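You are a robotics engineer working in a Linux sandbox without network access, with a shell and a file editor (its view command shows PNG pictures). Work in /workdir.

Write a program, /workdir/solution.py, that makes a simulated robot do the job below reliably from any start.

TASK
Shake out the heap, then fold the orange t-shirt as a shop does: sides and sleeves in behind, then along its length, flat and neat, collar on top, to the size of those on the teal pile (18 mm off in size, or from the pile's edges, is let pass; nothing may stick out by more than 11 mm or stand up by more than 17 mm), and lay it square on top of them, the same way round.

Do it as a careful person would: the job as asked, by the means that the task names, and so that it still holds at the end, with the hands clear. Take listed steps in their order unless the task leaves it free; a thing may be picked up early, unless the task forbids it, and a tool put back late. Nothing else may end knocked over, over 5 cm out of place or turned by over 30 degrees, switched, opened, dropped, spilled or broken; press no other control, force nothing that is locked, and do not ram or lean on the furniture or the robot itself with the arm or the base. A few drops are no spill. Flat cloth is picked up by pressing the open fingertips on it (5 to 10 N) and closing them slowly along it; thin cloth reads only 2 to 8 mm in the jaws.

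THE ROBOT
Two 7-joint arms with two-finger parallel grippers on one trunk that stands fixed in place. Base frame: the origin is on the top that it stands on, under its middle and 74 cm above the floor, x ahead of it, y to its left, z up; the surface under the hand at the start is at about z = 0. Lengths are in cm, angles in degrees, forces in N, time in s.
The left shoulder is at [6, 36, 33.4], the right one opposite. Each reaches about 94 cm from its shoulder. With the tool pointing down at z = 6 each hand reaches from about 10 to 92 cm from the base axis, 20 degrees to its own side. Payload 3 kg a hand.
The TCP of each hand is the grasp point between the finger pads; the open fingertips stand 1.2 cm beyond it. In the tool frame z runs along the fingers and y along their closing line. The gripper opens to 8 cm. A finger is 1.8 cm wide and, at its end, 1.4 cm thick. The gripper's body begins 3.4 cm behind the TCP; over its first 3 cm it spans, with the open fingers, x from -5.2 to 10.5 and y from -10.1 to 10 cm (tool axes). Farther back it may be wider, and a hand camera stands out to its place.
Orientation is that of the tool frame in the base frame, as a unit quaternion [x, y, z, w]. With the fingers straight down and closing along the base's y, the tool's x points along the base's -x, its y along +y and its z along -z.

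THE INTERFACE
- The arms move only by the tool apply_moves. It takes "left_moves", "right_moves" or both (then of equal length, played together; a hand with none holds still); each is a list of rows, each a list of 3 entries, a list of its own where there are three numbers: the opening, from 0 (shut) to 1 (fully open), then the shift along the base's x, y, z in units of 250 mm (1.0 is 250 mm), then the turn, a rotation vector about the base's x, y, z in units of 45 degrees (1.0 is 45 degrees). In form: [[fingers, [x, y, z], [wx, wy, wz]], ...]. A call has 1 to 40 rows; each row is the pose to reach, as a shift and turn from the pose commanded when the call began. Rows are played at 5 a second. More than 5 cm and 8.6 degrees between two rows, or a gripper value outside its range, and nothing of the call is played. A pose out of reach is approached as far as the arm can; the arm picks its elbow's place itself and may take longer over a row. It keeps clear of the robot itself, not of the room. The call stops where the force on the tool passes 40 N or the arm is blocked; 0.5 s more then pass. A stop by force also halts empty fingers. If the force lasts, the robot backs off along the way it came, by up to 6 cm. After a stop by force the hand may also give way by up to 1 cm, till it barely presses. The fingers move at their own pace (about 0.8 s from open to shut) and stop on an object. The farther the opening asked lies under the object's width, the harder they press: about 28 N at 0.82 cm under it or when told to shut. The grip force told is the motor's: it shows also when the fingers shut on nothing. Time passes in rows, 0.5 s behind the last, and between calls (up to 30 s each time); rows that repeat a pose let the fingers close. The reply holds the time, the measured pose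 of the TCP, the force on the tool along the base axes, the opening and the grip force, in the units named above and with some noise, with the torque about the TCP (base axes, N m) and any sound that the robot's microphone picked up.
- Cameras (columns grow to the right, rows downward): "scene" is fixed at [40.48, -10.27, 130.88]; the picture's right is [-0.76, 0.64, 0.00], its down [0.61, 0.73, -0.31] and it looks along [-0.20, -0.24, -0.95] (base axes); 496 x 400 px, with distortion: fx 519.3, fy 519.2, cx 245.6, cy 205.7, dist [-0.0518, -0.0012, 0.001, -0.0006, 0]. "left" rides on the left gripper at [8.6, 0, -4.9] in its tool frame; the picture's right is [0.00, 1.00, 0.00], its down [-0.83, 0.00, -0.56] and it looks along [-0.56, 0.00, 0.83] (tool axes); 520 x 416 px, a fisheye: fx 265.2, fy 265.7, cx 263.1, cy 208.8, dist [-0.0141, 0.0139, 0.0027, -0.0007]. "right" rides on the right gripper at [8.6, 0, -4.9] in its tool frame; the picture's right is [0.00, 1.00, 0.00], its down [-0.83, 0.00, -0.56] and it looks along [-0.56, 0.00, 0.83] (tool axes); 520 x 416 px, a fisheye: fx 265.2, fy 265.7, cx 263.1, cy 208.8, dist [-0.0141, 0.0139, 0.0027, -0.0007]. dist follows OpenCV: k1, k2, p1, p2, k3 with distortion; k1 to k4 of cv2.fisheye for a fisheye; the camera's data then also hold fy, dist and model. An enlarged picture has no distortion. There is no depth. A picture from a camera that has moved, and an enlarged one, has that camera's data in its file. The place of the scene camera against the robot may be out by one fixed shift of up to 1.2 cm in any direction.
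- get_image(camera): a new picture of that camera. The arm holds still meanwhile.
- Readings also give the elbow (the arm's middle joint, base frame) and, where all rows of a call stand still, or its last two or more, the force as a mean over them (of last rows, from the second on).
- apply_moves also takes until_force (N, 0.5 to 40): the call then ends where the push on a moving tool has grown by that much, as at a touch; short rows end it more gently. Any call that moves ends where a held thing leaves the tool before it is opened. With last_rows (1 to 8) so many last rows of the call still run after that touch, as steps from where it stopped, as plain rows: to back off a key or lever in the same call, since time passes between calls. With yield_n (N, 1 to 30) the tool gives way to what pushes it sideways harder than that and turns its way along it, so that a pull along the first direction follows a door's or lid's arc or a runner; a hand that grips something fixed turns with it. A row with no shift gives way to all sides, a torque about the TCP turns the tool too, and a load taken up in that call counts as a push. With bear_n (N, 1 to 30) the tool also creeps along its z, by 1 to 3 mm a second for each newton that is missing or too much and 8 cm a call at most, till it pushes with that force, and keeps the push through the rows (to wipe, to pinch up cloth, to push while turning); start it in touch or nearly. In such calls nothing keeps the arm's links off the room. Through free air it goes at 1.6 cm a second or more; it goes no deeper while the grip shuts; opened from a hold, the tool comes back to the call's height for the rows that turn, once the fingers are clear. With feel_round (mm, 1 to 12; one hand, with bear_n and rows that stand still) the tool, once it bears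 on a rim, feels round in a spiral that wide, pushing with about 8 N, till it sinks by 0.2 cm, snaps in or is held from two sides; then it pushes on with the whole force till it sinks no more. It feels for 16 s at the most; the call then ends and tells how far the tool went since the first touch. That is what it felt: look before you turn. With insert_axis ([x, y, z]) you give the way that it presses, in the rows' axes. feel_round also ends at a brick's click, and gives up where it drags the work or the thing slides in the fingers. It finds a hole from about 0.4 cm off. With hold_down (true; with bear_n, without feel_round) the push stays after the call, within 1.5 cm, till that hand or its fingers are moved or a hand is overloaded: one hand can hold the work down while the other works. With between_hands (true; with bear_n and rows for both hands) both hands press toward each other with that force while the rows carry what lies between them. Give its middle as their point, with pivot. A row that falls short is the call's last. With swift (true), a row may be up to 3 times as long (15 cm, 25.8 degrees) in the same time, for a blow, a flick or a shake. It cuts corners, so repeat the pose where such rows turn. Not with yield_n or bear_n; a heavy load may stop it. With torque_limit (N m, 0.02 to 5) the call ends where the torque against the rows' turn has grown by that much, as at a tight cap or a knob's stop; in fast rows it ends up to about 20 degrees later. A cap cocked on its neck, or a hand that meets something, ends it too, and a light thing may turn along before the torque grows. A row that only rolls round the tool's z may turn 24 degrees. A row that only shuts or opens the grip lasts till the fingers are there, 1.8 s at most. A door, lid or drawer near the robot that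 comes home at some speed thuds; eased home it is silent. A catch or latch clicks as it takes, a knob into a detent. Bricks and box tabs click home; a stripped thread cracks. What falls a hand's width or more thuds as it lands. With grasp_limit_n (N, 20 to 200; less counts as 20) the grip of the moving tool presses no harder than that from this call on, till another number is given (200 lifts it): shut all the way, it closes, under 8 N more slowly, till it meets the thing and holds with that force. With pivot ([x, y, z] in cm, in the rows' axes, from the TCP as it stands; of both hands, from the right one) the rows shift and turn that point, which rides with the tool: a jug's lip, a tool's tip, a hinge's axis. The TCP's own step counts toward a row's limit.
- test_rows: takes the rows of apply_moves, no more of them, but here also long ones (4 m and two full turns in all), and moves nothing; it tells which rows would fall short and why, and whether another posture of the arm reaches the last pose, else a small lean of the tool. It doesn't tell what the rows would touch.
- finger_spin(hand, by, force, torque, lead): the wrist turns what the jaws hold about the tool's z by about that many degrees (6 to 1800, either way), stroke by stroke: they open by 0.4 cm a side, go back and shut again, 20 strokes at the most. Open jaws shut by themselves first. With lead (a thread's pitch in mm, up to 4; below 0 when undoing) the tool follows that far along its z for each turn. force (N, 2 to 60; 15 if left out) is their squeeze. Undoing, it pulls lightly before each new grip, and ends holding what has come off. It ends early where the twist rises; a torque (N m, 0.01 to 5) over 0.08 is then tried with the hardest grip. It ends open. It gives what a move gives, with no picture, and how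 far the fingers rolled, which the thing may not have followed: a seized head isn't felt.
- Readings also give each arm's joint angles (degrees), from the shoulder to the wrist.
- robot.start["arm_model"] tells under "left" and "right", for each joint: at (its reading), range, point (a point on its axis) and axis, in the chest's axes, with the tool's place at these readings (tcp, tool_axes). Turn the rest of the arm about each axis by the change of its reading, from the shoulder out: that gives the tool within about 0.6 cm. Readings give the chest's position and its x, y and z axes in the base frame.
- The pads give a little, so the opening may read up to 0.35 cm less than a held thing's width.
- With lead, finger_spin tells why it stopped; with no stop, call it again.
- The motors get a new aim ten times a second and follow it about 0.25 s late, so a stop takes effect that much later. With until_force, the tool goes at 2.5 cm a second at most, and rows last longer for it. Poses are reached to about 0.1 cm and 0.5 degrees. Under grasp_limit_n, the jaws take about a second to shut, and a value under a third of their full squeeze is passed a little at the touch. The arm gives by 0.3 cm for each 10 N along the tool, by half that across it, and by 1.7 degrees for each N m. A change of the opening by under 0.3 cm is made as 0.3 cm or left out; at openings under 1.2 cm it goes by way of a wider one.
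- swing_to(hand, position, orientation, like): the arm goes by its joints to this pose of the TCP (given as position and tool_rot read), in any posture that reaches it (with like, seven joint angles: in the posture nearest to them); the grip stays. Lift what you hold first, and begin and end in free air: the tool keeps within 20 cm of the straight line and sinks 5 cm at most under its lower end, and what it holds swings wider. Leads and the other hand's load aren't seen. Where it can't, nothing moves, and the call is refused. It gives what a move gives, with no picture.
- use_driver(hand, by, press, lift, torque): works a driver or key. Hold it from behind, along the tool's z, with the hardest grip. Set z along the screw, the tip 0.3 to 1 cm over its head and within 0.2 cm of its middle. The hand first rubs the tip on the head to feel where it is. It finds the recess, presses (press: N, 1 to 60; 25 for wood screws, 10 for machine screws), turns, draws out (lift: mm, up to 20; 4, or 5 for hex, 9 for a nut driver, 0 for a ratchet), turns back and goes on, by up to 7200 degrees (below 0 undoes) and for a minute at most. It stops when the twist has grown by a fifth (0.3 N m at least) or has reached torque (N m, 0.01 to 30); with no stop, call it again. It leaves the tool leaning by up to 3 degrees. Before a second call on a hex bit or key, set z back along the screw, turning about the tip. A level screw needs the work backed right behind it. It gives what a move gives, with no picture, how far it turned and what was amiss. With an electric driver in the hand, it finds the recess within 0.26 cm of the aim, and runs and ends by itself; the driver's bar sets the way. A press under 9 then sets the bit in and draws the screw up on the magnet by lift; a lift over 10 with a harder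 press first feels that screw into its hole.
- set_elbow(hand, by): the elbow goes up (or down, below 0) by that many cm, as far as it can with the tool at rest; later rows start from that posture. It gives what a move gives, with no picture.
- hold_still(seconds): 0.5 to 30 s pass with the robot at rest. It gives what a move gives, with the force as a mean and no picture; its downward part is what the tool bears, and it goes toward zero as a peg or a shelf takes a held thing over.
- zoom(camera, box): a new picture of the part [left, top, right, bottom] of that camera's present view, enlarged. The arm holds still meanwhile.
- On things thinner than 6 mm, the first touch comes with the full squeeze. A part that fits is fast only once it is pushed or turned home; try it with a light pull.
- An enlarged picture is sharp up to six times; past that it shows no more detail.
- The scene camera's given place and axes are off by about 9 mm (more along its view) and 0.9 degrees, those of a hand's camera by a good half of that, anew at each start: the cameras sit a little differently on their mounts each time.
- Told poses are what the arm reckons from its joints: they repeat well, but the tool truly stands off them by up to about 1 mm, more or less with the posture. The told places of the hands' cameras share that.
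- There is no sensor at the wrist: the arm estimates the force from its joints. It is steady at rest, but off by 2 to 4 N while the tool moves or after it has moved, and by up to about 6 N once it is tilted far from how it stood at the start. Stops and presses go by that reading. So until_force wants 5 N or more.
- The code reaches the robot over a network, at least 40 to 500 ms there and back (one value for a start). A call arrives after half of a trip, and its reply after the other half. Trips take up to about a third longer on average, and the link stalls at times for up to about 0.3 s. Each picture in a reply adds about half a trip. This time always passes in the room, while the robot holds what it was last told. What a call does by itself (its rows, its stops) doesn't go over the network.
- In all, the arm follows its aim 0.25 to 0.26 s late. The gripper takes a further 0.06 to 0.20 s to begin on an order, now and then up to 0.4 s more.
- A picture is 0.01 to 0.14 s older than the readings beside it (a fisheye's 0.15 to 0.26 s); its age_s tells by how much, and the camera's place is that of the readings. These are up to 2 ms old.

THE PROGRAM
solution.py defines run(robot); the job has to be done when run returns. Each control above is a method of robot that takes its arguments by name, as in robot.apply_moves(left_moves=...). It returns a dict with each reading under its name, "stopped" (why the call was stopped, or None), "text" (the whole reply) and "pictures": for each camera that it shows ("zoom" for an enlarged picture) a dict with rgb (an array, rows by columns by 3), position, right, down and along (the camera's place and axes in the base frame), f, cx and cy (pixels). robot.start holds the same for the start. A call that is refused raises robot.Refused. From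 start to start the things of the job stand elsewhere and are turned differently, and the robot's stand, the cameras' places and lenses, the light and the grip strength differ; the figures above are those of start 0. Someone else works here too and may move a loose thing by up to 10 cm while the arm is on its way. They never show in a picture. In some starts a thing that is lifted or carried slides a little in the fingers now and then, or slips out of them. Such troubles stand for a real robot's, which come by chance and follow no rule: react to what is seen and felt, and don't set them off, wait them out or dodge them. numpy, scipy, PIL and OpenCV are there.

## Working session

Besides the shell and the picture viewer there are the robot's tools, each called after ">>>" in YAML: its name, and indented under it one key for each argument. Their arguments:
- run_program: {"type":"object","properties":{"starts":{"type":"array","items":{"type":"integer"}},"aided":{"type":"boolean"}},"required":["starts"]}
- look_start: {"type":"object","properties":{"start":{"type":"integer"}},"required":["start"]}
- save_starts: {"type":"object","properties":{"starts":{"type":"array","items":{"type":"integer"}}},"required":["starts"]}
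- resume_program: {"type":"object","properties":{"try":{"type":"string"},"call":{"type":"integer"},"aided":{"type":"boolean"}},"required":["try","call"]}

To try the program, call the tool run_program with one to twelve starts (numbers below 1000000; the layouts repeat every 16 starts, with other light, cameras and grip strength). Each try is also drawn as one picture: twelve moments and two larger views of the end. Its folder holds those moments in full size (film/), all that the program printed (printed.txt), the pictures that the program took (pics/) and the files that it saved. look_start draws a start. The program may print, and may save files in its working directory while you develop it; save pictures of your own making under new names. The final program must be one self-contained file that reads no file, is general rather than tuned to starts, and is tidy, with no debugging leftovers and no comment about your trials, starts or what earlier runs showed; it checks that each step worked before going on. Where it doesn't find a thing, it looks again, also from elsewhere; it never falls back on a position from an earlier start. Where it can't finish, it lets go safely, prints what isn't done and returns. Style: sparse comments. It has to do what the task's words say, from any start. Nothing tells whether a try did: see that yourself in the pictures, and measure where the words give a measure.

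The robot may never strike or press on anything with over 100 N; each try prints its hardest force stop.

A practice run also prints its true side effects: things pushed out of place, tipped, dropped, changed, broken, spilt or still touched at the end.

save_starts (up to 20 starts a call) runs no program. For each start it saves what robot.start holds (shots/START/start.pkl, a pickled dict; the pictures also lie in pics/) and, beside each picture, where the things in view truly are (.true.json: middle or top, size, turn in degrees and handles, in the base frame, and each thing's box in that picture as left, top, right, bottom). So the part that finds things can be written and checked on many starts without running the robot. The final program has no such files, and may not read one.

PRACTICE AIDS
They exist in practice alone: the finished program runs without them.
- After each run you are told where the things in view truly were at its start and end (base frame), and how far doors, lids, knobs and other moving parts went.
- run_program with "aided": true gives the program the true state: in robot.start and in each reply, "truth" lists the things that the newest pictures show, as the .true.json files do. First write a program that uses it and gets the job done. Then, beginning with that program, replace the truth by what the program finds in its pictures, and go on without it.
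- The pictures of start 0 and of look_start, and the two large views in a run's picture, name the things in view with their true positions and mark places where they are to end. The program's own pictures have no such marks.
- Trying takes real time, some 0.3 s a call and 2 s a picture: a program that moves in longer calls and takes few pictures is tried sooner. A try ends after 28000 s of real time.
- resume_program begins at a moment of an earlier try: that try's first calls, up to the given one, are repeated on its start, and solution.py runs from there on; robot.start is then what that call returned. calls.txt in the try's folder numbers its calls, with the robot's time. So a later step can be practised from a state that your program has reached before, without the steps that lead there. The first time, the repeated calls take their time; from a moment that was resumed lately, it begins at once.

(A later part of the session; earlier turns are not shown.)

```bash
cd /workdir; cat dev/shape.py
```

```text
# ---------------------------------------------------------------- the shirt's cut
# u runs across the shirt from its middle, v down it from the line of the neck points.
HALF_CUT = np.array([[0, 1.3], [3, 1.0], [5.65, 0], [6.8, 1.0], [16, 4.5], [27.3, 11.5], [21.5, 21], [17.4, 19.6], [16.6, 47.4], [0, 47.4]])
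CUT = np.vstack([HALF_CUT, HALF_CUT[-2:0:-1] * [-1, 1]])
LENGTH = 47.4
SLEEVE, HEM = HALF_CUT[5], HALF_CUT[8]


def cut_distance():
    grid = np.zeros((1400, 1400), np.uint8)
    cv2.fillPoly(grid, [np.round((CUT[:, ::-1] + [45, 70]) * 10).astype(np.int32)], 1)
    return ((ndimage.distance_transform_edt(1 - grid) - ndimage.distance_transform_edt(grid)) / 10).astype(np.float32)


CUT_DISTANCE = cut_distance()


def across(v):
    return np.array([-v[1], v[0]])


def toward(angle):
    return np.array([np.cos(np.radians(angle)), np.sin(np.radians(angle))])


class Lie:
    """The cut laid on the table, perhaps with one straight fold; the part with the neck stays in place."""

    def __init__(self, q):
        self.q = np.array(q, float)
        self.down = toward(q[2])
        self.side = across(self.down)
        self.axes = np.array([self.side * q[3], self.down * q[3] + self.side * q[4]])
        self.origin = self.q[:2] - np.array([0, LENGTH / 2]) @ self.axes
        self.fold = (toward(q[5]), q[6] + toward(q[5]) @ self.q[:2]) if len(q) > 5 else None
        self.miss = 1.0

    def depth(self, xy):
        return xy @ self.fold[0] - self.fold[1] if self.fold else np.full(np.shape(xy)[:-1], 99.0)

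    def mirror(self, xy):
        return xy - 2 * self.depth(xy)[..., None] * self.fold[0]

    def unfolded(self, uv):
        return self.origin + np.asarray(uv, float) @ self.axes

    def place(self, uv):
        xy = self.unfolded(uv)
        return np.where(self.depth(xy)[..., None] < 0, self.mirror(xy), xy) if self.fold else xy

    def cut(self, xy):
        return (np.asarray(xy, float) - self.origin) @ np.linalg.inv(self.axes)

    def layer(self, xy):
        return ndimage.map_coordinates(CUT_DISTANCE, ((self.cut(xy).reshape(-1, 2) + [70, 45]) * 10).T, order=1, mode="nearest")

    def bare(self, uv):
        """Whether no other part of the shirt lies over or under this point of the cut."""
        return not self.fold or self.layer(self.mirror(self.unfolded(uv)))[0] > 0

    def outside(self, xy):
        if not self.fold:
            return self.layer(xy)
        return np.maximum(np.minimum(self.layer(xy), self.layer(self.mirror(xy))), -self.depth(xy))


def fit_lie(view, folded, within=True, guesses=()):
    """The lie whose outline best matches the shirt's; `miss` is the share of area that differs."""
    pts = view.xy[view.shirt]
    near = ndimage.distance_transform_edt(~view.shirt) * RES < 14
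    known = (view.shirt | view.table) & near & within

    def cells(k):
        keep = known[::k, ::k]
        return view.xy[::k, ::k][keep], view.shirt[::k, ::k][keep].astype(float), (k * RES) ** 2

    def errors(q, grid, soft):
        xy, seen, area = grid
        lie = Lie(q)
        e = (np.clip(0.5 - lie.outside(xy) / soft, 0, 1) - seen) * np.sqrt(area)
        return np.r_[e, (q[3] - 1) * 120, q[4] * 60]

    coarse, fine = cells(10), cells(3)
    mid = pts.mean(0)
    inner = plane((-28, 28, 0, LENGTH), 2.0)[..., :2].reshape(-1, 2)
    inner = inner[Lie([LENGTH / 2, 0, 0, 1, 0]).layer(inner[:, ::-1]) < 0]
    guesses = list(guesses)
    if guesses:
        pass
    elif not folded:
        guesses = [[*(mid + s), a, 1, 0] for a in range(0, 360, 15) for s in ([0, 0], [5, 0])]
    else:
        hull = cv2.approxPolyDP(cv2.convexHull(pts.astype(np.float32)), 1.5, True)[:, 0]
        edges = sorted(zip(hull, np.roll(hull, -1, 0)), key=lambda e: -np.linalg.norm(e[0] - e[1]))
        for a, b in edges[:3]:
            t = unit(b - a)
            n = across(t) * np.sign(across(t) @ (mid - a))
            for angle in range(0, 360, 12):
                for gap in range(-6, 22, 4):
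                    q = np.array([*(a + n * gap), angle, 1, 0, heading(n), -gap])
                    q[:2] += t * ((mid - Lie(q).place(inner).mean(0)) @ t)
                    if Lie(q).depth(Lie(q).origin) > -3:
                        guesses.append(q)
    guesses.sort(key=lambda q: np.sum(errors(q, coarse, 4) ** 2))
    scale = np.array([1, 1, 3, 0.03, 0.03, 3, 1])[:len(guesses[0])]

    def refine(q, grid, soft):
        q = np.array(q, float)
        r = optimize.least_squares(lambda d: errors(q + (d - 1) * scale, grid, soft), np.ones(len(q)), diff_step=0.03, max_nfev=25)
        return r.cost, q + (r.x - 1) * scale

    _, q = min((refine(q, coarse, 4) for q in guesses[:12]), key=lambda r: r[0])
    lie = Lie(refine(q, fine, 1.2)[1])
    lie.miss = np.mean((lie.outside(fine[0]) < 0) != (fine[1] > 0)) / np.mean(fine[1])
    return lie


class View:
    """Pictures laid onto a level plane and sorted into shirt, pile, table and unknown."""

    def __init__(self, shots, z=0.4):
        P = plane(BOX, RES, z)
        self.xy = P[..., :2]
        best = np.full(P.shape[:2], np.inf)
        hue = np.zeros(P.shape, np.float32)
        for pic, wood in shots:
            h = sample(pic, hues(pic), P)
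            far = np.linalg.norm(P - pic["position"], axis=2) ** 2 / pic["position"][2] / pic["f"]
            h[..., :2] -= wood
            use = (sample(pic, np.ones(pic["rgb"].shape[:2], np.float32), P) > 0.999) & (h[..., 2] > 2.3)
            far = np.where((h[..., 1] < -0.13) & (h[..., 0] > -0.3), far * 100, far)
            use &= far < best
            hue[use], best[use] = h[use], far[use]
        seen = np.isfinite(best)
        warm = seen & (hue[..., 1] > -0.1)
        self.shirt = ndimage.binary_fill_holes(biggest(ndimage.binary_opening(warm & (hue[..., 0] > 0.15), iterations=2)))
        self.table = warm & (np.abs(hue[..., 0]) < 0.15) & ~self.shirt
        self.pile = ndimage.binary_fill_holes(biggest(ndimage.binary_opening(seen & (hue[..., 0] < -0.3), iterations=2)))
```

```bash
cd /workdir; sed -n 1,420p dev/job.py
```

```text
class Setback(Exception):
    pass


def wrapped(hand, xy, yaw):
    """The same yaw, counted from the middle of the wrist's range, and how far from that middle it is."""
    middle = heading(np.asarray(xy)[:2] - SHOULDER[hand][:2]) - 45 * SIDE[hand]
    off = (yaw - middle + 180) % 360 - 180
    return middle + off, abs(off)


def clear_of_bases(pos, rot):
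    body = pos + np.array([[0, 7.5, -6], [0, -7.5, -6], [8, 0, -6], [0, 0, -20]]) @ np.swapaxes(rot.as_matrix(), -1, -2)
    return np.all([np.linalg.norm((body - base)[..., :2], axis=-1).min(-1) > 15 for base in SHOULDER.values()], 0)


def pinch_aim(hand, xy, yaw, lean=0, also=(), swivel=20):
    """The (yaw, lean) nearest to the wanted one with which the hand reaches xy, or None; `swivel` degrees of yaw weigh as 6 of lean."""
    change, leans = [a.ravel() for a in np.meshgrid(np.arange(-90, 270, 10.0), np.arange(-16, 31, 2.0))]
    yaws, off = wrapped(hand, xy, yaw + change)
    rot = Rot.from_euler("ZY", np.c_[yaws, leans], degrees=True) * DOWN
    fine = off < 152
    for p in (xy, *also):
        gap = wrist_gap(hand, at(p, 1.6), rot)
        fine &= (gap > WRIST_NEAR + 2) & (gap < WRIST_FAR - 0.5) & clear_of_bases(at(p, 1.6), rot)
    cost = np.abs((change + 90) % 180 - 90) / swivel + np.abs(leans - lean) / 6 + 2.0 * (change > 90)
    if fine.any():
        k = np.argmin(np.where(fine, cost, np.inf))
        return yaws[k], leans[k]


def snap(view, xy, margin, front):
    """The point nearest to xy that lies `margin` inside the shirt's outline and well on the table."""
    inside = ndimage.distance_transform_edt(~view.table) * RES
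    pts = view.xy[view.shirt & (np.abs(inside - margin) < 0.15) & (view.xy[..., 0] < front - 2.8)]
    return pts[np.argmin(np.linalg.norm(pts - xy, axis=1))]


def edge_line(pts, down, sign, skip=(7, 3)):
    """A side edge as a point and a direction; sign picks the side."""
    v, u = pts @ down, pts @ across(down) * sign
    bins = np.arange(v.min() + skip[0], v.max() - skip[1], 1.0)
    far = np.array([u[np.abs(v - b) < 0.5].max() for b in bins])
    slope, offset = stats.siegelslopes(far, bins)
    point = down * bins.mean() + across(down) * sign * (offset + slope * bins.mean() + RES / 2)
    return point, unit(down + across(down) * sign * slope)


def ends(pts, point, down):
    """Where a line through the shirt enters and leaves it."""
    v = ((pts - point) @ down)[np.abs((pts - point) @ across(down)) < 0.6]
    if not len(v):
        raise Setback("the shirt's outline is not as expected")
    return point + down * v.min(), point + down * v.max()


def peak(pts, near, direction, radius):
    """The farthest point in a direction among those near a place."""
    pts = pts[np.linalg.norm(pts - near, axis=1) < radius]
    if not len(pts):
        raise Setback("the shirt's outline is not as expected")
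    return pts[pts @ direction > (pts @ direction).max() - 0.25].mean(0)


class Strip:
    """The shirt with both sides folded in, measured along its middle."""

    def __init__(self, view, down, skip=(6, 3)):
        self.pts = view.xy[view.shirt]
        self.edges = [edge_line(self.pts, down, s, skip) for s in (1, -1)]
        self.down = unit(self.edges[0][1] + self.edges[1][1])
        self.side = across(self.down)
        v = self.pts @ self.down
        self.top, self.bottom = v.min(), v.max()
        self.neck = np.percentile(v, 0.3) - 0.3

    def edge(self, k, v):
        point, along = self.edges[k]
        return point + along * (v - point @ self.down) / (along @ self.down)

    def middle(self, v):
        return (self.edge(0, v) + self.edge(1, v)) / 2

    def width(self, v):
        return (self.edge(0, v) - self.edge(1, v)) @ self.side

    def end(self, v, u, k):
        return ends(self.pts, self.middle(v) + u * self.side, self.down)[k]


LOOK = ([44, 33, 48], (0, 22), 1)
PARK = {"left": ([42, 52, 45], (-45, 0), 1), "right": ([38, -38, 38], (45, 0), 1)}
POSTURE = {"left": [4, -17, 0, 113, 1, 106, 4], "right": [-4, -44, 0, 151, 0, 73, -49]}
FACING = {"left": -90, "right": 90}
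LEFTWARD = np.array([0, 1.0])


class Job:
    def __init__(self, robot):
        self.robot, self.arms, self.wood, self.pinched = robot, Arms(robot), {}, {}
        self.mount = {h: np.zeros(3) for h in HANDS}
        self.truth = None

    def go(self, **ways):
        if not self.arms.go(**ways):
            raise Setback(self.arms.last["stopped"] or "a place was out of reach")

    def picture(self, hand):
        reply = self.robot.get_image(camera=hand)
        self.truth = truth(reply) or self.truth
        pic = self.placed(hand, reply["pictures"][hand])
        if hand not in self.wood:
            self.wood[hand] = wood_hue(pic)
        return pic

    def placed(self, hand, pic):
        return dict(pic, position=pic["position"] + self.arms.rot[hand].apply(self.mount[hand]))

    def zoom(self, pic, xy, half, z=0.5):
        uv = project(pic, np.array([[xy[0] + a, xy[1] + b, z] for a in (-half, half) for b in (-half, half)]))
        h, w = pic["rgb"].shape[:2]
        lo, hi = np.maximum(uv.min(0), 0), np.minimum(uv.max(0), [w - 1, h - 1])
        return self.placed("left", self.robot.zoom(camera="left", box=[int(v) for v in (*lo, *hi)])["pictures"]["zoom"])

    def calibrate(self):
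        """Find each hand camera's true place from where it shows the fingers."""
        todo = list(HANDS)
        for shift in (0, 9, -9):
            self.go(**{h: [([38, {"left": 33, "right": -66}[h] + shift, 24], (0, 40), 0.6), (), ()] for h in todo})
            for h in list(todo):
                reply = self.robot.get_image(camera=h)
                error = mount_error(reply["pictures"][h], np.array(self.arms.last[h + "_position"]), self.arms.rot[h], self.arms.last[h + "_opening"])
                log("mount", h, None if error is None else error * 10)
                if error is not None:
                    self.mount[h] = error
                    todo.remove(h)
            if not todo:
                return

    def view(self, *hands, z=0.4):
        self.shots = [(self.picture(h), self.wood[h]) for h in hands]
        return View(self.shots, z)

    def look(self, z=0.4):
        arms = self.arms
        near = {h: [([36, arms.pos[h][1], max(arms.pos[h][2], 26)],)] for h in HANDS if arms.pos[h][0] < 32}
        if near:
            arms.go(**near)
        arms.go(left=[LOOK, ()], right=[PARK["right"], ()])
        for h, pose in (("left", LOOK), ("right", PARK["right"])):
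            if np.abs(np.array(arms.last[h + "_joint angles"]) - POSTURE[h]).max() > 28:
                log("posture", h, arms.last[h + "_joint angles"])
                arms.swing(h, *pose[:2], POSTURE[h])
        return self.view("left", z=z)

    def holds(self, hand):
        return self.arms.grip[hand] == 0 and self.arms.last[hand + "_opening"] > 0.12

    def take(self, opening=0.5, top=0.4, above=12, force=7, **spots):
        """Pinch the cloth at each hand's (xy, aim)."""
        arms = self.arms
        if any(aim is None for _, aim in spots.values()):
            raise Setback("the cloth lies out of reach")
        for attempt in range(3):
            self.go(**{h: [(at(xy, top + above), aim, opening), (at(xy, top + 4),), (at(xy, top + 1.7),)] for h, (xy, aim) in spots.items()})
            arms.pinch(list(spots), force)
            say(arms.last, "pinch %.2f %d" % (opening, force))
            self.pinched.update({h: (xy, across(toward(aim[0])) * opening * 4) for h, (xy, aim) in spots.items()})
            spots = {h: s for h, s in spots.items() if not self.holds(h)}
            if not spots:
                return
            opening, above = min(1, opening + 0.15), 4
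            self.go(**{h: [(arms.pos[h] + [0, 0, 3],), (None, None, opening)] for h in spots})
        raise Setback("the cloth would not come between the fingers")

    def lift(self, *hands, by=5):
        arms = self.arms
        self.go(**{h: [(arms.pos[h] + [0, 0, by],), ()] for h in hands})
        arms.sync(hands)
        say(arms.last, "lifted")
        if not all(self.holds(h) for h in hands):
            raise Setback("the cloth slipped from the fingers")

    def span(self):
        """The length of cloth left between the two pinches."""
        (a, gather_a), (b, gather_b) = self.pinched["left"], self.pinched["right"]
        return np.linalg.norm(a - b) - abs(gather_a @ unit(a - b)) - abs(gather_b @ unit(a - b))

    def tighten(self, most):
        """Move the left hand outward until the resting right hand feels the cloth pull; gives the span that just keeps it taut."""
        arms = self.arms
        rest, pulls = arms.last["right_force"][1], []
        for _ in range(int(most / 2)):
            if not arms.play({"left": [(arms.pos["left"] + [0, 2, 0], arms.rot["left"], 0)] * 4}):
                raise Setback("the cloth slipped from the fingers")
            pull = arms.last["right_force"][1] - rest
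            pulls.append(pull)
            if pull > 1.5:
                break
        span = np.linalg.norm(arms.pos["left"] - arms.pos["right"])
        log("taut", span, np.array(pulls))
        return span - max(pull - V["pull"], 0) / 1.6

    def release(self, *hands, opening=0.35, away=(0, 0, 11)):
        arms = self.arms
        arms.play({h: [(arms.pos[h], arms.rot[h], opening)] for h in hands})
        self.go(**{h: [(arms.pos[h] + [0, 0, 3], None, opening), (arms.pos[h] + [0, 0, 3] + away,)] for h in hands})

    def put_down(self):
        """Lay down whatever the hands still hold and take them clear."""
        arms = self.arms
        arms.sync()
        say(arms.last, "put down", True)
        held = [h for h in HANDS if self.holds(h) and arms.pos[h][2] > 9]
        free = [h for h in HANDS if h not in held]
        if free:
            arms.play({h: [(arms.pos[h] + [0, 0, 1], arms.rot[h], max(0.5, arms.grip[h]))] for h in free})
            arms.go(**{h: [(at(arms.pos[h], max(arms.pos[h][2], 22)),)] for h in free})
            arms.go(**{h: [PARK[h]] for h in free})
        if held:
            y = {"right": max(self.pile_left + 14, 20), "left": 52 if len(held) > 1 else 40}
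            arms.go(**{h: [(at(arms.pos[h], 55),), ([46, y[h], 55], (FACING[h], 0)), ([46, y[h], 25],), ([29, y[h], 4],)] for h in held})
            self.release(*held)

    def shake(self, *hands, depth=9):
        arms = self.arms
        if not arms.play({h: [(arms.pos[h] - [0, 0, depth * s], arms.rot[h], 0) for s in (1, 0, 1, 0, 0)] for h in hands}, swift=True):
            raise Setback("the shake was cut short")

    def survey(self):
        self.calibrate()
        self.go(left=[LOOK, ()], right=[([36, -45, 35], (0, 20), 1), ()])
        view = self.view("left", "right")
        self.front = np.percentile([view.xy[column, j, 0].max() for j, column in enumerate(view.table.T) if column.any()], 50)
        self.pile = view.xy[view.pile][::7]
        self.pile_left = self.pile[:, 1].max()
        log("front", self.front, "pile left", self.pile_left)
        return view

    def hang_length(self, watcher):
        pic, pos = self.picture(watcher), self.arms.pos[OTHER[watcher]]
        side = at(across(unit((pos - pic["position"])[:2])), 0)
        S, Z = np.meshgrid(np.arange(-25, 25, RES), np.arange(0, pos[2], RES))
        P = at(pos, 0) + S[..., None] * side + Z[..., None] * np.array([0, 0, 1])
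        seen = biggest(ndimage.binary_opening(sample(pic, orange(pic, self.wood[watcher]), P) > 0.15, iterations=2))
        if not seen.any():
            raise Setback("nothing hangs from the hand")
        return pos[2] - Z[seen].min()

    def grip_at(self, hand, xy, yaw, lean=0):
        """A hand's (xy, aim) if it can pinch there well clear of the pile, else None."""
        aim = pinch_aim(hand, xy, yaw, lean)
        if aim and np.linalg.norm(self.pile - xy, axis=1).min() > 7.5:
            return xy, aim

    def sharp_corner(self, view):
        """The most pointed corner of the outline that a hand can pinch upright."""
        cover = ndimage.gaussian_filter(view.shirt.astype(float), 1.5 / RES)
        rim = view.shirt & ndimage.binary_dilation(view.table, iterations=3) & (view.xy[..., 0] < self.front - 2)
        rim &= ~ndimage.binary_erosion(view.shirt)
        pts, found = view.xy[view.shirt], []
        for tip, blunt in sorted(zip(view.xy[rim], cover[rim]), key=lambda c: c[1])[:400:4]:
            d = unit(tip - pts[np.linalg.norm(pts - tip, axis=1) < 4].mean(0))
            hand = "right" if tip[1] < 27 else "left"
            grip = self.grip_at(hand, tip - 1.5 * d, heading(d), 10)
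            if grip:
                awkward = abs(grip[1][1] - 10) + abs((grip[1][0] - heading(d) + 180) % 360 - 180) / 10
                found.append((blunt + 0.003 * awkward + 0.1 * (hand == "left"), hand, grip))
        if not found:
            raise Setback("no corner of the shirt is in reach")
        return min(found, key=lambda f: f[0])[1:]

    def known_grip(self, view, lie, hand, point, margin, turn=-90):
        """A grip on a point of the cut, if that lies bare and in reach."""
        xy = snap(view, lie.place(point), margin, self.front)
        if np.linalg.norm(xy - lie.place(point)) < 3.5:
            return self.grip_at(hand, xy, heading(lie.place(point + np.array([0, 0.1])) - lie.place(point)) + turn)

    def next_move(self, view, lie):
        """Choose how to take up a shirt whose lie is known: by one side, across from corner to corner, or by one corner."""
        shoulder, cuff, corner = np.array([14, 5.8]), np.array([25.5, 12.2]), np.array([16, 46.8])
        for top, opposite in ((shoulder, 1), (shoulder, -1), (cuff, -1)):
            for s in (-1, 1):
                a, b = top * [s, 1], corner * [s * opposite, 1]
                if not (lie.bare(a) and abs(lie.depth(lie.unfolded(a))) > 4 and (lie.bare(b) or opposite == 1 and abs(lie.depth(lie.unfolded(b))) < 5)):
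                    continue
                right, left = self.known_grip(view, lie, "right", a, 1.9), self.known_grip(view, lie, "left", b, 1.4, 170)
                if right and left and left[0][1] > right[0][1] + 12:
                    log("two hands", a, b, right, left)
                    return (self.lay_open, right, left) if opposite == 1 else (self.lay_across, right, left)
        for hand, point in (("right", shoulder), ("left", corner)):
            for s in (1, -1):
                grip = lie.bare(point * [s, 1]) and self.known_grip(view, lie, hand, point * [s, 1], 1.6)
                if grip:
                    return self.spread, hand, grip

    def spread(self, hand, grip):
        """Shake the shirt from one hand, pinch its lowest tip with the other and lay it down between the two."""
        other, s, (xy, aim) = OTHER[hand], SIDE[hand], grip
        log("spread from", hand, xy, aim)
        self.go(**{other: [PARK[other]], hand: [(at(xy, 22), aim)]})
        self.take(**{hand: (xy, aim)})
        self.lift(hand)
        self.go(**{hand: [(at([max(xy[0], 38), xy[1]], 62), (FACING[hand] / 2, 0))]})
        self.go(**{hand: [([38, 25 + 5 * s, 66], (FACING[hand], 0))], other: [([40, 25 - 41 * s, 42], (FACING[other], -38), 1)]})
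        self.shake(hand)
        self.robot.hold_still(seconds=0.8)
        length = self.hang_length(other)
        log("length", length)
        self.go(**{hand: [([38, 25 - 11 * s, length + 3],), ([38, 25 + 19 * s, max(length - 24, 12)],)]})
        self.go(**{other: [([38, 25 - 15 * s, 22], (FACING[other], 0), 0.6), ()]})
        view = self.view(other)
        pts = view.xy[view.shirt]
        score = pts @ [-0.35, -s]
        tip = pts[score > score.max() - 0.7].mean(0)
        xy = tip + 1.8 * unit(pts[np.linalg.norm(pts - tip, axis=1) < 5].mean(0) - tip)
        log("tail", tip, xy)
        self.take(0.55, **{other: (xy, pinch_aim(other, xy, FACING[other]))})
        self.lay_diagonal(np.clip(length - 10, 32, 44), 20)

    def lay_across(self, right, left):
        self.take(right=right, left=left)
        self.lift(*HANDS)
        self.lay_diagonal(self.span() - 1, 14)

    def lay_diagonal(self, span, doubt):
        self.go(**{h: [([40, 27 + span * SIDE[h] / 2, 38], (FACING[h], 0))] for h in HANDS})
        self.lay_inward({h: (FACING[h], 0) for h in HANDS}, span, doubt, max(self.pile_left + 2, 11), 16.5, 22, 7)
        self.release(*HANDS, opening=0.5)

    def lay_inward(self, aims, span, doubt, y, x_right, x_left, shake):
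        """Hang the shirt taut between both hands, shake it and draw it in over the table's edge."""
        def ways(*places):
            return {h: [([x + skew * SIDE[h] / 2, y + np.sqrt(span**2 - skew**2) * (h == "left"), z], aims[h]) for x, z, skew in places] for h in HANDS}

        log("span", span)
        self.go(**ways((44, 38, 0), *[(49, 45, 0)] * 4))
        span = self.tighten(doubt)
        self.go(**ways((49, 45, 0)))
        self.shake(*HANDS, depth=shake)
        say(self.arms.last, "shaken")
        x_left = max(x_left, SHOULDER["left"][0] + np.sqrt(max(0, 25**2 - (y + span - SHOULDER["left"][1]) ** 2)))
        x, skew, out = (x_right + x_left) / 2, x_left - x_right, self.front + 7
        self.go(step=3.5, **ways((out, 45, 0), (out, V["drag"], 0), (out, V["drag"], 0), (x + 5, 6, skew), (x, 3, skew)))
        say(self.arms.last, "laid", True)

    def collar_y(self):
        return max(self.pile_left + 4.5, 13.5)

    def lay_open(self, right, left):
        """Hold the shirt by one side and lay it out flat, collar to the right."""
        self.take(right=right, left=left)
        self.lift(*HANDS)
        turn = 90 - heading(left[0] - right[0])
        aims = {"right": (np.clip(right[1][0] + turn, -20, 110), 0), "left": (np.clip(left[1][0] + 30, -90, 100), 0)}
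        self.lay_inward(aims, self.span() - 1, 12, self.collar_y() + 6, 19.5, 17.5, 11)
        self.release(*HANDS)

    def far_half(self, view):
        """The lie of the shirt, judged by the part that was drawn in last."""
        within = (view.xy[..., 0] > 26) & (view.xy[..., 0] < self.front - 0.3)
        lie = fit_lie(view, False, within, [[x, view.xy[view.shirt][:, 1].mean(), a, 1, 0] for x in (25, 29, 33, 37) for a in (80, 90)])
        log("far half", lie.q, "miss", lie.miss)
        return lie

    def face_up(self, lie):
        self.zoom(self.shots[0][0], lie.place([0, 3]), 10)
        c = np.array(self.truth["own_corners"])
        return c[3, 0] > c[2, 0]

    def far_corner(self, view, lie):
        return peak(view.xy[view.shirt], lie.place(HEM * [-1, 1]), lie.down - lie.side, 7)

    def flip(self, view, lie):
        """Lift the shirt by the far fold line and lay it face down with that side folded in."""
        pts = view.xy[view.shirt]
        corner = self.far_corner(view, lie)
        a, b = lie.place([-HALF_TOP - 0.7, 2.5]), corner + (HEM[0] - HALF_HEM - 0.8) * lie.side
        log("corner", corner, lie.cut(corner))
        down = unit(b - a)
        top, hem = ends(pts, a, down)
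        top = top + 2.0 * down
        if V["hem"] == "corner":
            hem, yaw = snap(view, corner, 1.3, self.front), heading(-down)
        else:
            hem, yaw = hem - V["hem_in"] * down, heading(-down) + V["hem"]
        aims = {"right": pinch_aim("right", top, heading(down)), "left": pinch_aim("left", hem, yaw)}
        log("flip grips", top, hem, aims)
        self.take(right=(top, aims["right"]), left=(hem, aims["left"]))
        self.lift(*HANDS)
        aims = {h: (aims[h][0] + 83 - heading(down), 0) for h in HANDS}
        flap = (b - hem) @ lie.side if V["hem"] == "corner" else 0
        self.lay_inward(aims, self.span() - 1, 8, self.collar_y() + 3.5, 16.5, 21.5 - max(flap - 1.5, 0), 5)
        if flap:
            p = self.arms.pos["left"]
            self.go(step=2, left=[(p + [flap - 0.5, 0, flap - 1],), (p + [2 * flap - 1.5, -0.5, 0.2],)])
        self.release(*HANDS)

    def half_folded(self, view):
        y = view.xy[view.shirt][:, 1].mean()
        lie = fit_lie(view, True, view.xy[..., 0] < self.front - 0.3, [[x, y, a, 1, 0, -7, 18 - x] for x in (26, 29, 32) for a in (76, 83, 90)])
        log("half folded", lie.q, "miss", lie.miss, "fold at", lie.depth(lie.unfolded([[0, 2], [0, 47]])))
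        return lie

    def open_out(self, view):
        """Work the shirt until it lies flat and face down, collar to the right, with the near side folded in."""
        done = None
        for attempt in range(9):
            if self.arms.last["time_s"] > V["limit"]:
                break
            move = None
            if done == self.flip:
                lie = self.half_folded(view)
                if lie.miss < 0.07:
                    return view, lie
            if done in (self.flip, self.lay_open):
                lie = self.far_half(view)
                if lie.miss < 0.085 and done == self.lay_open and self.face_up(lie):
```

```bash
cd /workdir; sed -n 420,700p dev/job.py; for f in dbg res main dry smoke fake; do echo "=== $f"; cat dev/$f.py; done; cat dev/build.sh
```

```text
                if lie.miss < 0.085 and done == self.lay_open and self.face_up(lie):
                    move = self.flip, view, lie
                elif lie.miss < 0.17:
                    grips = self.known_grip(view, lie, "right", np.array([-14, 5.8]), 1.9), self.grip_at("left", snap(view, self.far_corner(view, lie), 1.3, self.front), -90)
                    move = all(grips) and (self.lay_open, *grips)
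            if not move and view.shirt.sum() * RES**2 > 550:
                lie = fit_lie(view, True)
                log("lie", lie.q, "miss", lie.miss)
                move = lie.miss < 0.125 and self.next_move(view, lie)
            done, *how = move or (self.spread, *self.sharp_corner(view))
            log("MOVE", done.__name__, self.arms.last["time_s"])
            try:
                done(*how)
            except Setback as e:
                log("setback", e)
                self.put_down()
                done = None
            view = self.look()
        raise Setback("the shirt would not lie flat")

    def fold_outer(self, view, lie):
        out = lie.fold[0]
        down = across(out)
        pts = view.xy[view.shirt]
        if V["tip"]:
            outward = unit(out - 0.23 * down)
            sleeve = peak(pts, lie.place(SLEEVE * [-1, 1]), outward, 6) - 1.8 * outward
            sleeve, yaw = sleeve - outward * max(0, sleeve[0] - self.front + 1.8), heading(-outward)
        else:
            line = lie.place([[-u, 4.5 + 0.62 * (u - 16)] for u in np.arange(23, 18, -0.5)])
            sleeve, yaw = ends(pts, line[np.argmax(line[:, 0] < self.front - 3.6)], down)[0] + 2.5 * down, heading(down)
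        hem = snap(view, self.far_corner(view, lie), 1.4, self.front)
        log("sleeve", sleeve, lie.cut(sleeve), lie.depth(sleeve), "hem", hem, lie.cut(hem), lie.depth(hem))
        self.take(0.5, right=(sleeve, pinch_aim("right", sleeve, yaw)), left=(hem, pinch_aim("left", hem, heading(-down))))

        def way(xy, width):
            flap = lie.depth(xy) - width
            fold, r = xy - flap * out, flap - V["gather"]
            height = max(0.8 * r, 4.5)
            while np.linalg.norm(fold - r * out - SHOULDER["left"][:2]) < 21:
                r -= 0.2
            return [(at(fold + 0.5 * flap * out, 1.6 + 0.62 * height),), (at(fold, 1.6 + height),),
                    (at(fold - 0.6 * r * out, 2 + 0.55 * height),), (at(fold - r * out, 3.2),)]

        self.go(step=2.5, right=way(sleeve, 2 * HALF_TOP), left=way(hem, 2 * HALF_HEM))
        say(self.arms.last, "outer")
        self.release(*HANDS, away=[2, -3, 6])
        return self.look(0.9)

    def stereo(self, xy, half, z):
        """Two close pictures from a little apart."""
        pics = []
        for shift in (0, 8):
            self.go(left=[(self.arms.pos["left"] + [0, shift, 0],), (), ()])
            pics.append(self.zoom(self.picture("left"), xy, half, z))
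        return pics

    def find_pile(self):
        view = View(self.shots, 3.6)
        pts = view.xy[view.pile].astype(np.float32)
        centre, size, angle = cv2.minAreaRect(pts)
        along = toward((angle + 45) % 90 - 45)
        log("pile", np.array(centre), np.array(size), heading(along) + 90)
        self.pile = pts[::7]
        self.pile_left = pts[:, 1].max()
        return np.array(centre), along

    def take_edges(self, spots, opening, rolls, lean=0):
        """Hold an edge down with one finger and push it up with the other, which skims the table; a spot is (edge, inward, yaw)."""
        arms = self.arms

        def pose(h, width, roll):
            edge, inward, yaw = spots[h]
            s = np.sign(across(toward(yaw)) @ inward)
            rot = tool(yaw, lean, s * roll)
            pad, heel = rot.apply([0, s * width / 2, TIP]), rot.apply([[x, -s * (width / 2 + 1.4), TIP] for x in (-0.9, 0.9)])
            return at(edge + inward * (opening - 0.3) - pad[:2], -heel[:, 2].min() - 0.05), (yaw, lean, s * roll)

        first = {h: pose(h, opening, rolls[0]) for h in spots}
        self.go(**{h: [(p + [0, 0, 3], aim, opening / 8), (p + [0, 0, 1],), (p,), ()] for h, (p, aim) in first.items()})
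        say(arms.last, "down")
        steps = list(zip(np.linspace(opening, 2, 5), np.linspace(*rolls, 5)))[1:]
        rows = {h: [(pose(h, w, r)[0], tool(*pose(h, w, r)[1]), w / 8) for w, r in steps] for h in spots}
        for h in spots:
            rows[h] += [(rows[h][-1][0] + at(0.3 * spots[h][1], 0.05), rows[h][-1][1], 0)] * 3
            arms.aim[h] = np.array(pose(h, *steps[-1])[1])
        if not arms.play(rows):
            arms.play({h: [(arms.pos[h], arms.rot[h], 0)] * 2 for h in spots})
        say(arms.last, "edge")

    def pair(self, half, *poses):
        """Ways for hands that stand back to back; a pose is (middle, height, heading from right to left hand)."""
        return {h: [(at(xy + SIDE[h] * half * toward(yaw), z), (yaw - 90 - 90 * SIDE[h], -12)) for xy, z, yaw in poses] for h in HANDS}

    def take_shoulders(self, s):
        """Gives the hands' middle, half their span, and how far down the shirt they hold it."""
        arms = self.arms
        v = s.top + 3
        u = s.width(v) / 2 - V["inset_u"]
        inner = u
        while np.linalg.norm(s.middle(v) + inner * s.side - SHOULDER["left"][:2]) < 20.5:
            inner -= 0.2
        edges = {"right": s.end(v, inner, 0), "left": s.end(v, -u, 0)}
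        yaw = heading(-s.side)
        yaws = {"left": yaw - 180, "right": yaw}
        arms.swing("left", [50, 33, 18], (-180, -12), [-81, 20, 84, 138, -23, 55, -159])
        arms.swing("right", [30, 8, 20], (0, -12), [12, 15, 51, 128, -35, 42, 87])
        self.go(left=[(at(edges["left"] + [4, 2], 13), (yaw - 180, -12), 0.5)], right=[(at(edges["right"] - [0, 3], 12), (yaw, -12), 0.5)])
        bite = dict.fromkeys(HANDS, V["shoulder_open"] - 0.3)
        if V["shoulder_open"] < 5.5:
            self.take_edges({h: (edges[h], s.down, yaws[h]) for h in HANDS}, V["shoulder_open"], V["shoulder_rolls"], -12)
            self.go(**{h: [(arms.pos[h] + [0, 0, 2.5],), ()] for h in HANDS})
            say(arms.last, "up")
        missed = [h for h in HANDS if not self.holds(h)]
        if missed:
            self.take(0.7, 0.7, 4, 10, **{h: (edges[h] + 3 * s.down, (yaws[h], -12)) for h in missed})
            self.lift(*missed, by=2.5)
            bite.update(dict.fromkeys(missed, 5.8))
        self.picture("left"), self.picture("right")
        held = {h: edges[h] + bite[h] * s.down for h in HANDS}
        log("shoulders", edges, u, inner, bite)
        return {h: np.array([(held[h] - s.middle(v)) @ s.side, held[h] @ s.down - s.neck]) for h in HANDS}

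    def hem_half(self, down):
        """The middle of the hem and the direction of the part that lies on the table, each side seen by its own hand."""
        views = {h: self.view(h, z=0.5) for h in HANDS}
        for _ in range(2):
            edges, hem = [], []
            for h, view in views.items():
                pts = view.xy[view.shirt]
                pts = pts[pts @ down > (pts @ down).max() - 14]
                edges.append(edge_line(pts, down, -SIDE[h], (0.5, 3)))
                hem.append(ends(pts, edges[-1][0] + 2.5 * SIDE[h] * across(down), edges[-1][1])[1] @ down)
            corners = [p + d * (np.mean(hem) - p @ down) / (d @ down) for p, d in edges]
            down = unit(edges[0][1] + edges[1][1])
        log("hem", np.array(corners), np.array(hem), [round(heading(e[1]), 1) for e in edges], np.linalg.norm(corners[0] - corners[1]))
        return np.mean(corners, 0), down

    def fold_length(self, view):
        """Draw the shoulders toward the pile, then lay them over onto the hem."""
        s = Strip(view, LEFTWARD)
        log("strip", s.width(s.top + 4), s.width(s.bottom - 2), "length", s.bottom - s.top, "heading", heading(s.down), "ends", s.middle(s.top), s.middle(s.bottom))
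        if V["stereo"]:
            self.stereo(s.middle(s.top + 24), 26, 1)
        held = self.take_shoulders(s)
        depth = np.mean([v for _, v in held.values()])
        log("held", held)

        def ways(*poses):
            """A pose is where the middle of the line between the neck points would lie, the height, and the way that the shirt runs."""
            return {h: [(at(xy + u * across(down) + sense * (v - depth) * down, z), (heading(down) - 180 - 90 * SIDE[h], -12))
                        for xy, z, down, sense in poses] for h, (u, v) in held.items()}

        y = max(self.pile_left + 22.5, 28)
        down = toward(97)
        hem = np.array([37.5, y])
        start = s.middle(s.neck + depth)
        self.go(step=2.5, **ways((start + [4, 0], 13, s.down, 1), ([44, max(y - 12, start[1])], 25, toward(105), 1), (hem - down * (50 - depth - 10.5), 22, down, 1),
                                 (hem - down * (50 - depth - 10.5), 22, down, 0), *[(hem - down * 22, 20, down, 0)] * 3))
        hem, down = self.hem_half(down)
        end = hem + (V["over"] - depth) * down
        self.go(step=2, **ways((end - 17 * down, 18, down, 0), *[(end - 8 * down, 11, down, -1)] * 3))
        hem, down = self.hem_half(down)
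        end = hem + (V["over"] - depth) * down
        self.go(step=2, **ways((end - 1.5 * down, 4.6, down, -1), (end, 3.4, down, -1)))
        say(self.arms.last, "folded", True)
        arms = self.arms
        self.go(**{h: [(None, None, 0.35)] for h in HANDS})
        self.go(left=[(arms.pos["left"] + [0, 0, 5],), (arms.pos["left"] + [5, 0, 12],)], right=[(arms.pos["right"] + [0, 0, 5],), (arms.pos["right"] + [1, -14, 12],)])
        self.go(left=[([50, 36, 30], (-130, 0))], right=[([36, -20, 30], (30, 0))])
        return down

    def side_edge(self, hand, point, down):
        """Where the folded shirt's side lies beneath a hand that hovers over it."""
        view = self.view(hand, z=0.7)
        outward = -SIDE[hand] * across(down)
        pts = view.xy[view.shirt & ndimage.binary_dilation(view.table, iterations=2)] - point
        v, u = pts @ down, pts @ outward
        near = [(b, u[k].max()) for b in np.arange(-5, 3.1, 0.5) if (k := (np.abs(v - b) < 0.25) & (np.abs(u) < 2.5)).any()]
        if len(near) < 5:
            raise Setback("the folded shirt is not where it was")
        slope, offset = stats.siegelslopes(*np.array(near).T[::-1])
        log("side", hand, offset, slope, len(near))
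        return point + outward * (offset + RES / 2)

    def sides(self, half, *poses):
        """Ways for hands that hold the sides; a pose is (middle, height, heading from right to left hand, share of the lean for laying)."""
        lean, roll = {"left": 10, "right": -13}, {"left": V["roll_left"], "right": V["roll_right"]}

        def way(h, xy, z, yaw, share):
            r = 20 + (roll[h] - 20) * share
            return at(xy + SIDE[h] * (half + TIP * np.sin(np.radians(r))) * toward(yaw), z), (yaw - 90 * SIDE[h], lean[h] * share, -r)
        return {h: [way(h, *pose) for pose in poses] for h in HANDS}

    def take_sides(self, s):
        """Pinch both halves of the folded shirt at its two sides; gives the middle between the fingertips, half their span and its heading."""
        arms = self.arms
        v = s.fold + V["hang"]
        yaw = heading(-s.side)
        edge = {"right": s.edge(0, v), "left": s.edge(1, v)}
        self.go(left=[(at(edge["left"] + [6, 6], 26), (yaw - 90, 0, -10), 0.5)], right=[([34, -4, 28], (yaw + 90, 0, -10), 0.5)])
        for h in ("right", "left"):
            inward, aim = SIDE[h] * s.side, (yaw - 90 * SIDE[h], 0, -12)
            for opening in V["side_open"]:
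                self.go(**{h: [(at(edge[h] - inward, 11), aim, 0.5)] * (arms.pos[h][2] > 11) + [(at(edge[h], 7), aim, 0.5), (), ()]})
                edge[h] = self.side_edge(h, edge[h], s.down)
                self.take_edges({h: (edge[h], inward, aim[0])}, opening, (12 * 3.8 / opening, 18))
                self.go(**{h: [(arms.pos[h] + [0, 0, 2], (aim[0], 0, -28 if h == "right" else -20)), ()]})
                say(arms.last, "up")
                self.picture(h)
                if arms.last[h + "_opening"] > V["both"]:
                    break
                self.go(step=1.5, **{h: [(arms.pos[h] - at(1.2 * inward, 1.3),), (None, None, 0.4), (arms.pos[h] + at(-2 * inward, 1),)]})
            else:
                raise Setback("the fingers would not take both halves")
        tips = {h: (arms.pos[h] + arms.rot[h].apply([0, 0, TIP]))[:2] for h in HANDS}
        return (edge["left"] + edge["right"]) / 2, np.linalg.norm(tips["left"] - tips["right"]) / 2 + V["spread"], yaw

    def stack(self, down):
        """Carry the folded shirt by its sides and lay it on the pile, fold first."""
        arms = self.arms
        pile = self.pile.mean(0)
        arms.swing("left", [42, pile[1] + 12, 46], (0, 22), [-35, -17, 0, 113, 1, 106, 4])
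        self.go(left=[(None, None, 1), ()])
        view = self.view("left", z=1.4)
        centre, along = self.find_pile()
        s = Strip(view, down, (2.5, 6))
        s.fold = np.median([s.end(s.top + 3, u, 0) @ s.down for u in np.linspace(-9, 9, 7)])
        log("bundle", s.width(s.top + 2), s.width(s.top + 17), s.bottom - s.fold, heading(s.down), s.middle(s.fold))
        if V["stereo"]:
            self.stereo(s.middle(s.top + 12), 16, 1)
        start, half, first = self.take_sides(s)
        last, top, hang = heading(along) + 90, 4.1, V["hang"]
        clear, over, end = start - 14 * s.down, centre + along * (12.1 + V["land"]), centre + along * (12.1 - hang + V["fold_loss"])
        carry = [(start, 5, first, 0), (start - 2 * s.down, 10, first, 0), (start - 9 * s.down, 19, first, 0), (clear, 26, first, 0)]
        carry += [(clear + (over - clear) * t, 26, first + (last - first) * t, 0.4 * t) for t in (0.25, 0.5, 0.75, 1, 1, 1)]
        self.go(step=2.5, turn=6, near=16, **self.sides(half, *carry))
        say(arms.last, "over", True)
        self.picture("left"), self.picture("right")
        if not all(self.holds(h) for h in HANDS):
            raise Setback("the shirt slipped from the fingers")
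        self.go(step=1.8, near=16, **self.sides(half, (over, top + hang + 1.5, last, 0.5), (end + along * 4.5, top + 8.5, last, 0.9), (end + along * 0.5, top + 5, last, 1), (end, top + V["drop"], last, 1)))
        say(arms.last, "stacked", True)
        self.picture("left")
        side = at(across(along), 0)
        self.go(step=1, near=16, **{h: [(arms.pos[h] + SIDE[h] * side * 0.6, None, 0.35), (arms.pos[h] + SIDE[h] * side * 1.5 + [0, 0, 1],), (arms.pos[h] + SIDE[h] * side * 1.5 + [0, 0, 3],)] for h in HANDS})
        self.go(near=16, **{h: [(arms.pos[h] + [9, 2 * SIDE[h], 12],)] for h in HANDS})
        self.go(left=[([45, 10, 35], (-10, 10))], right=[([40, -45, 35], (110, 0))])
        self.go(left=[(at(centre + [8, -4], 40), (0, 25), 1), ()], right=[([34, -56, 40], (60, 0)), ()])
        self.stereo(centre, 17, 5)


HALF_TOP, HALF_HEM = 10.5, 10.3
V = dict(pull=2.0, hem=90, hem_in=1.0, tip=1, gather=3.0, drop=2.8, drag=14, inset_u=2.6, shoulder_open=3.8, shoulder_rolls=(4.5, 7), over=5.0,
         roll_left=34, roll_right=6, hang=16.3, side_open=(3.9, 4.6, 5.2), both=0.5, spread=0.0, land=0.0, fold_loss=1.0, stereo=1, limit=215)
=== dbg

import pickle, time
T0 = time.time()
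LOG = open("log.txt", "w")
def log(*a):
    print(*[np.round(x, 1).tolist() if isinstance(x, np.ndarray) else round(float(x), 2) if isinstance(x, (float, np.floating)) else x for x in a], file=LOG, flush=True)
def say(r, tag="", loud=False):
    extra = [l for l in r["text"].split("\n") if not l.startswith(("left_", "right_", "time_s", "chest", "left joints", "right joints"))]
    log(tag, "real %.0f sim %.1f" % (time.time() - T0, r["time_s"]), "L", np.array(r["left_position"]), r["left_opening"], np.array(r["left_force"]), "R", np.array(r["right_position"]), r["right_opening"], np.array(r["right_force"]), (r["stopped"] or "")[:70])
    if loud: log("    joints", r["left_joint angles"], r["right_joint angles"])
def truth(r, show=True):
    for t in r.get("truth", []) if not isinstance(r.get("truth"), dict) else r["truth"].get("things", []):
        if "orange" in t["name"]:
            c = np.array(t["own_corners"] + [t["neck"]])
            if show: log("   truth", c, "open", t["lies_open"], "top", t["top_z"])
            return t
PILE_AT = [(32.2,-9.6),(32.4,-6.4),(28.8,-6.2),(33.7,-15.7),(31.5,-8.3),(32,-5.3),(32.5,-4.5),(33.7,-8.3),(29.1,-6.9),(27.8,-6.1),(29.6,-9.3),(30.3,-5.4),(31,-14.9),(32.9,-14.5),(35.1,-14.7),(32.2,-14.9)]
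def layout(robot):
    T = robot.start.get("truth", [])
    T = T.get("things", []) if isinstance(T, dict) else T
    c = max([t["centre"] for t in T if "teal" in t["name"]] or [[0, 0, 0]], key=lambda c: c[2])
    return int(np.argmin(np.linalg.norm(np.array(PILE_AT) - c[:2], axis=1)))
=== res


def run(robot):
    job = Job(robot)
    job.front = 52.3
    try:
        job.look(0.9)
        job.calibrate()
        view = job.look(0.9)
        job.pile = view.xy[view.pile][::7]
        job.pile_left = job.pile[:, 1].max()
        log("pile left", job.pile_left, V)
        job.stack(job.fold_length(view))
    except Setback as e:
        print("setback", e)
        log("SETBACK", e)
        for h in HANDS:
            job.picture(h)
    except Exception:
        import traceback
        print("CRASH")
        log(traceback.format_exc())
=== main


def variants(k):
    V["hem"], V["hem_in"] = ((90, 1.0), (0, 1.8))[k % 2]
    V["tip"] = k // 2 % 2
    V["shoulder_in"], V["shoulder_open"], V["shoulder_force"] = ((3.0, 0.7, 10), (2.2, 0.85, 10), (3.0, 0.7, 7))[k % 3]
    V["bite"], V["fold_open"] = ((1.2, 0.7), (2.8, 0.6), (0.8, 0.5))[k // 4 % 3]


def run(robot):
    k = layout(robot)
    variants(k)
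    log("layout", k, "V", V)
    job = Job(robot)
    try:
        view = job.fold_outer(*job.open_out(job.survey()))
        job.stack(job.fold_length(view))
    except Setback as e:
        print("setback", e)
        log("SETBACK", e)
        for h in HANDS:
            job.picture(h)
    except Exception:
        import traceback
        print("CRASH")
        log(traceback.format_exc())
=== dry


def pretend(job):
    import types
    xy = plane(BOX, RES)[..., :2]
    def lie(q): return Lie(q).outside(xy.reshape(-1, 2)).reshape(xy.shape[:2]) < 0
    def rect(x0, x1, y0, y1): return (xy[..., 0] > x0) & (xy[..., 0] < x1) & (xy[..., 1] > y0) & (xy[..., 1] < y1)
    L = Lie([25, 33, 130, 1, 0]); a, b = L.unfolded([[27.3, 11.5], [-16.6, 47.4]]); n = across(unit(b - a)); n *= np.sign(n @ (L.origin - a))
    def stage(k):
        y = getattr(job, "pile_left", 0) + 4.5; yh = max(y + 23, 29)
        return dict(survey=lambda: rect(28, 40, -75, -65), spread=lambda: rect(33, 43, 18, 33), diag=lambda: lie([25, 33, 130, 1, 0, heading(n), (a - L.q[:2]) @ n]), lay_open=lambda: lie([31.5, 36, 88, 1, 0]),
                    flip=lambda: lie([27.6, 36.5, 83, 1, 0, -7, -10.7]), fold_outer=lambda: lie([27.6, 36.5, 83, 1, 0, -7, -10.7]) & (Lie([27.6, 36.5, 83, 1, 0, -7, -10.7]).depth(xy) < 21),
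                    shift_strip=lambda: rect(27.5, 48.5, y, y + 47), fold_length=lambda: rect(27.5, 48.5, yh - 22, yh + 2))[k]()
    cur = ["survey"]
    def wrap(name):
        f = getattr(job, name)
        def g(*a, **k):
            cur[0] = name; r = f(*a, **k)
            if name == "spread": cur[0] = "diag"
            return r
        g.__name__ = name
        setattr(job, name, g)
    for k in ("spread", "lay_open", "flip", "fold_outer", "fold_length"): wrap(k)
    real = job.view
    def view(*h, z=0.4):
        if cur[0] == "survey" or z > 3:
            v = real(*h, z=z); job.kept = getattr(job, "kept", v)
        else:
            v = types.SimpleNamespace(xy=xy, pile=job.kept.pile)
        top = (xy[..., 0] < 52.3) & (xy[..., 1] < 71) & (xy[..., 1] > -88)
        v.shirt = stage(cur[0]) & top; v.table = top & ~v.shirt & ~v.pile
        return v
    job.stereo = lambda *a: None
    job.view = view; job.hang_length = lambda w: 53; job.face_up = lambda l: True
    job.holds = lambda h: job.arms.grip[h] == 0
    def pinch(hands, force): job.arms.play({h: [(job.arms.pos[h], job.arms.rot[h], 0)] for h in hands})
    job.arms.pinch = pinch
    t = job.tighten
    job.tighten = lambda most: t(most * 0.45)


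def variants(k):
    V["hem"], V["hem_in"] = ((90, 1.0), (0, 1.8))[k % 2]
    V["tip"] = k // 2 % 2
    V["shoulder_in"], V["shoulder_open"], V["shoulder_force"] = ((3.0, 0.7, 10), (2.2, 0.85, 10), (3.0, 0.7, 7))[k % 3]
    V["bite"], V["fold_open"] = ((1.2, 0.7), (2.8, 0.6), (0.8, 0.5))[k // 4 % 3]


def run(robot):
    k = layout(robot)
    variants(k)
    log("layout", k, "V", V)
    job = Job(robot)
    pretend(job)
    try:
        view = job.fold_outer(*job.open_out(job.survey()))
        job.stack(job.fold_length(view))
    except Setback as e:
        print("setback", e)
        log("SETBACK", e)
        for h in HANDS:
            job.picture(h)
    except Exception:
        import traceback
        print("CRASH")
        log(traceback.format_exc())
=== smoke
import sys,os; sys.path.insert(0,'/workdir/dev'); os.makedirs('/tmp/w',exist_ok=True); os.chdir('/tmp/w')
import fake, numpy as np
ns={}; exec(open('/workdir/solution.py').read(),ns)
for k in map(int,sys.argv[1:] or [0]):
    ns['layout']=lambda r:k; ns['LOG']=open('log.txt','w')
    r=fake.Fake(k); r.start['pictures']['right']=r.start['pictures']['left']=__import__('viz').loadpic('/workdir/runs/017_start0/pics/002_left.png'); ns['run'](r); print(k,'time',round(r.r['time_s']))
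=== fake
"""Dry run of solution.py against a stub that only checks row limits and reach."""
import sys, pickle, runpy, numpy as np, os
from scipy.spatial.transform import Rotation as Rot
class Fake:
    class Refused(Exception): pass
    def __init__(s, n=0):
        s.start = pickle.load(open(f'/workdir/shots/{n}/start.pkl','rb')); s.r = dict(s.start); s.t=0
    def apply_moves(s, **kw):
        r = dict(s.r); k = 3 if kw.get('swift') else 1
        for h in ('left','right'):
            rows = kw.get(h+'_moves')
            if not rows: continue
            assert len(rows) <= 40
            p=np.zeros(3); q=Rot.identity()
            for g,d,w in rows:
                d=np.array(d)*25; w=Rot.from_rotvec(np.array(w)*45,degrees=True)
                assert 0<=g<=1 and np.linalg.norm(d-p)<=5*k and np.degrees((w*q.inv()).magnitude())<=8.6*k, (h,np.linalg.norm(d-p),np.degrees((w*q.inv()).magnitude()))
                p,q=d,w
            r[h+'_position']=(np.array(r[h+'_position'])+p).tolist(); r[h+'_tool_rot']=(q*Rot.from_quat(r[h+'_tool_rot'])).as_quat().tolist(); r[h+'_opening']=max(g*8,0.4)
            n=len(rows)
        r['time_s']+=n*0.2+0.8; s.r=r
        return r
    def get_image(s, camera): return s.r
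    def hold_still(s, seconds): return s.r
    def zoom(s, camera, box): return {'pictures':{'zoom':s.r['pictures']['left']}}
    def swing_to(s, hand, position, orientation, like):
        s.r=dict(s.r); s.r[hand+'_position']=position; s.r[hand+'_tool_rot']=orientation; return s.r
#!/bin/bash
cd /workdir/dev; cat base.py shape.py dbg.py job.py ${1:-main.py} > ../solution.py; python -m pyflakes ../solution.py 2>/dev/null; python -m py_compile ../solution.py
```

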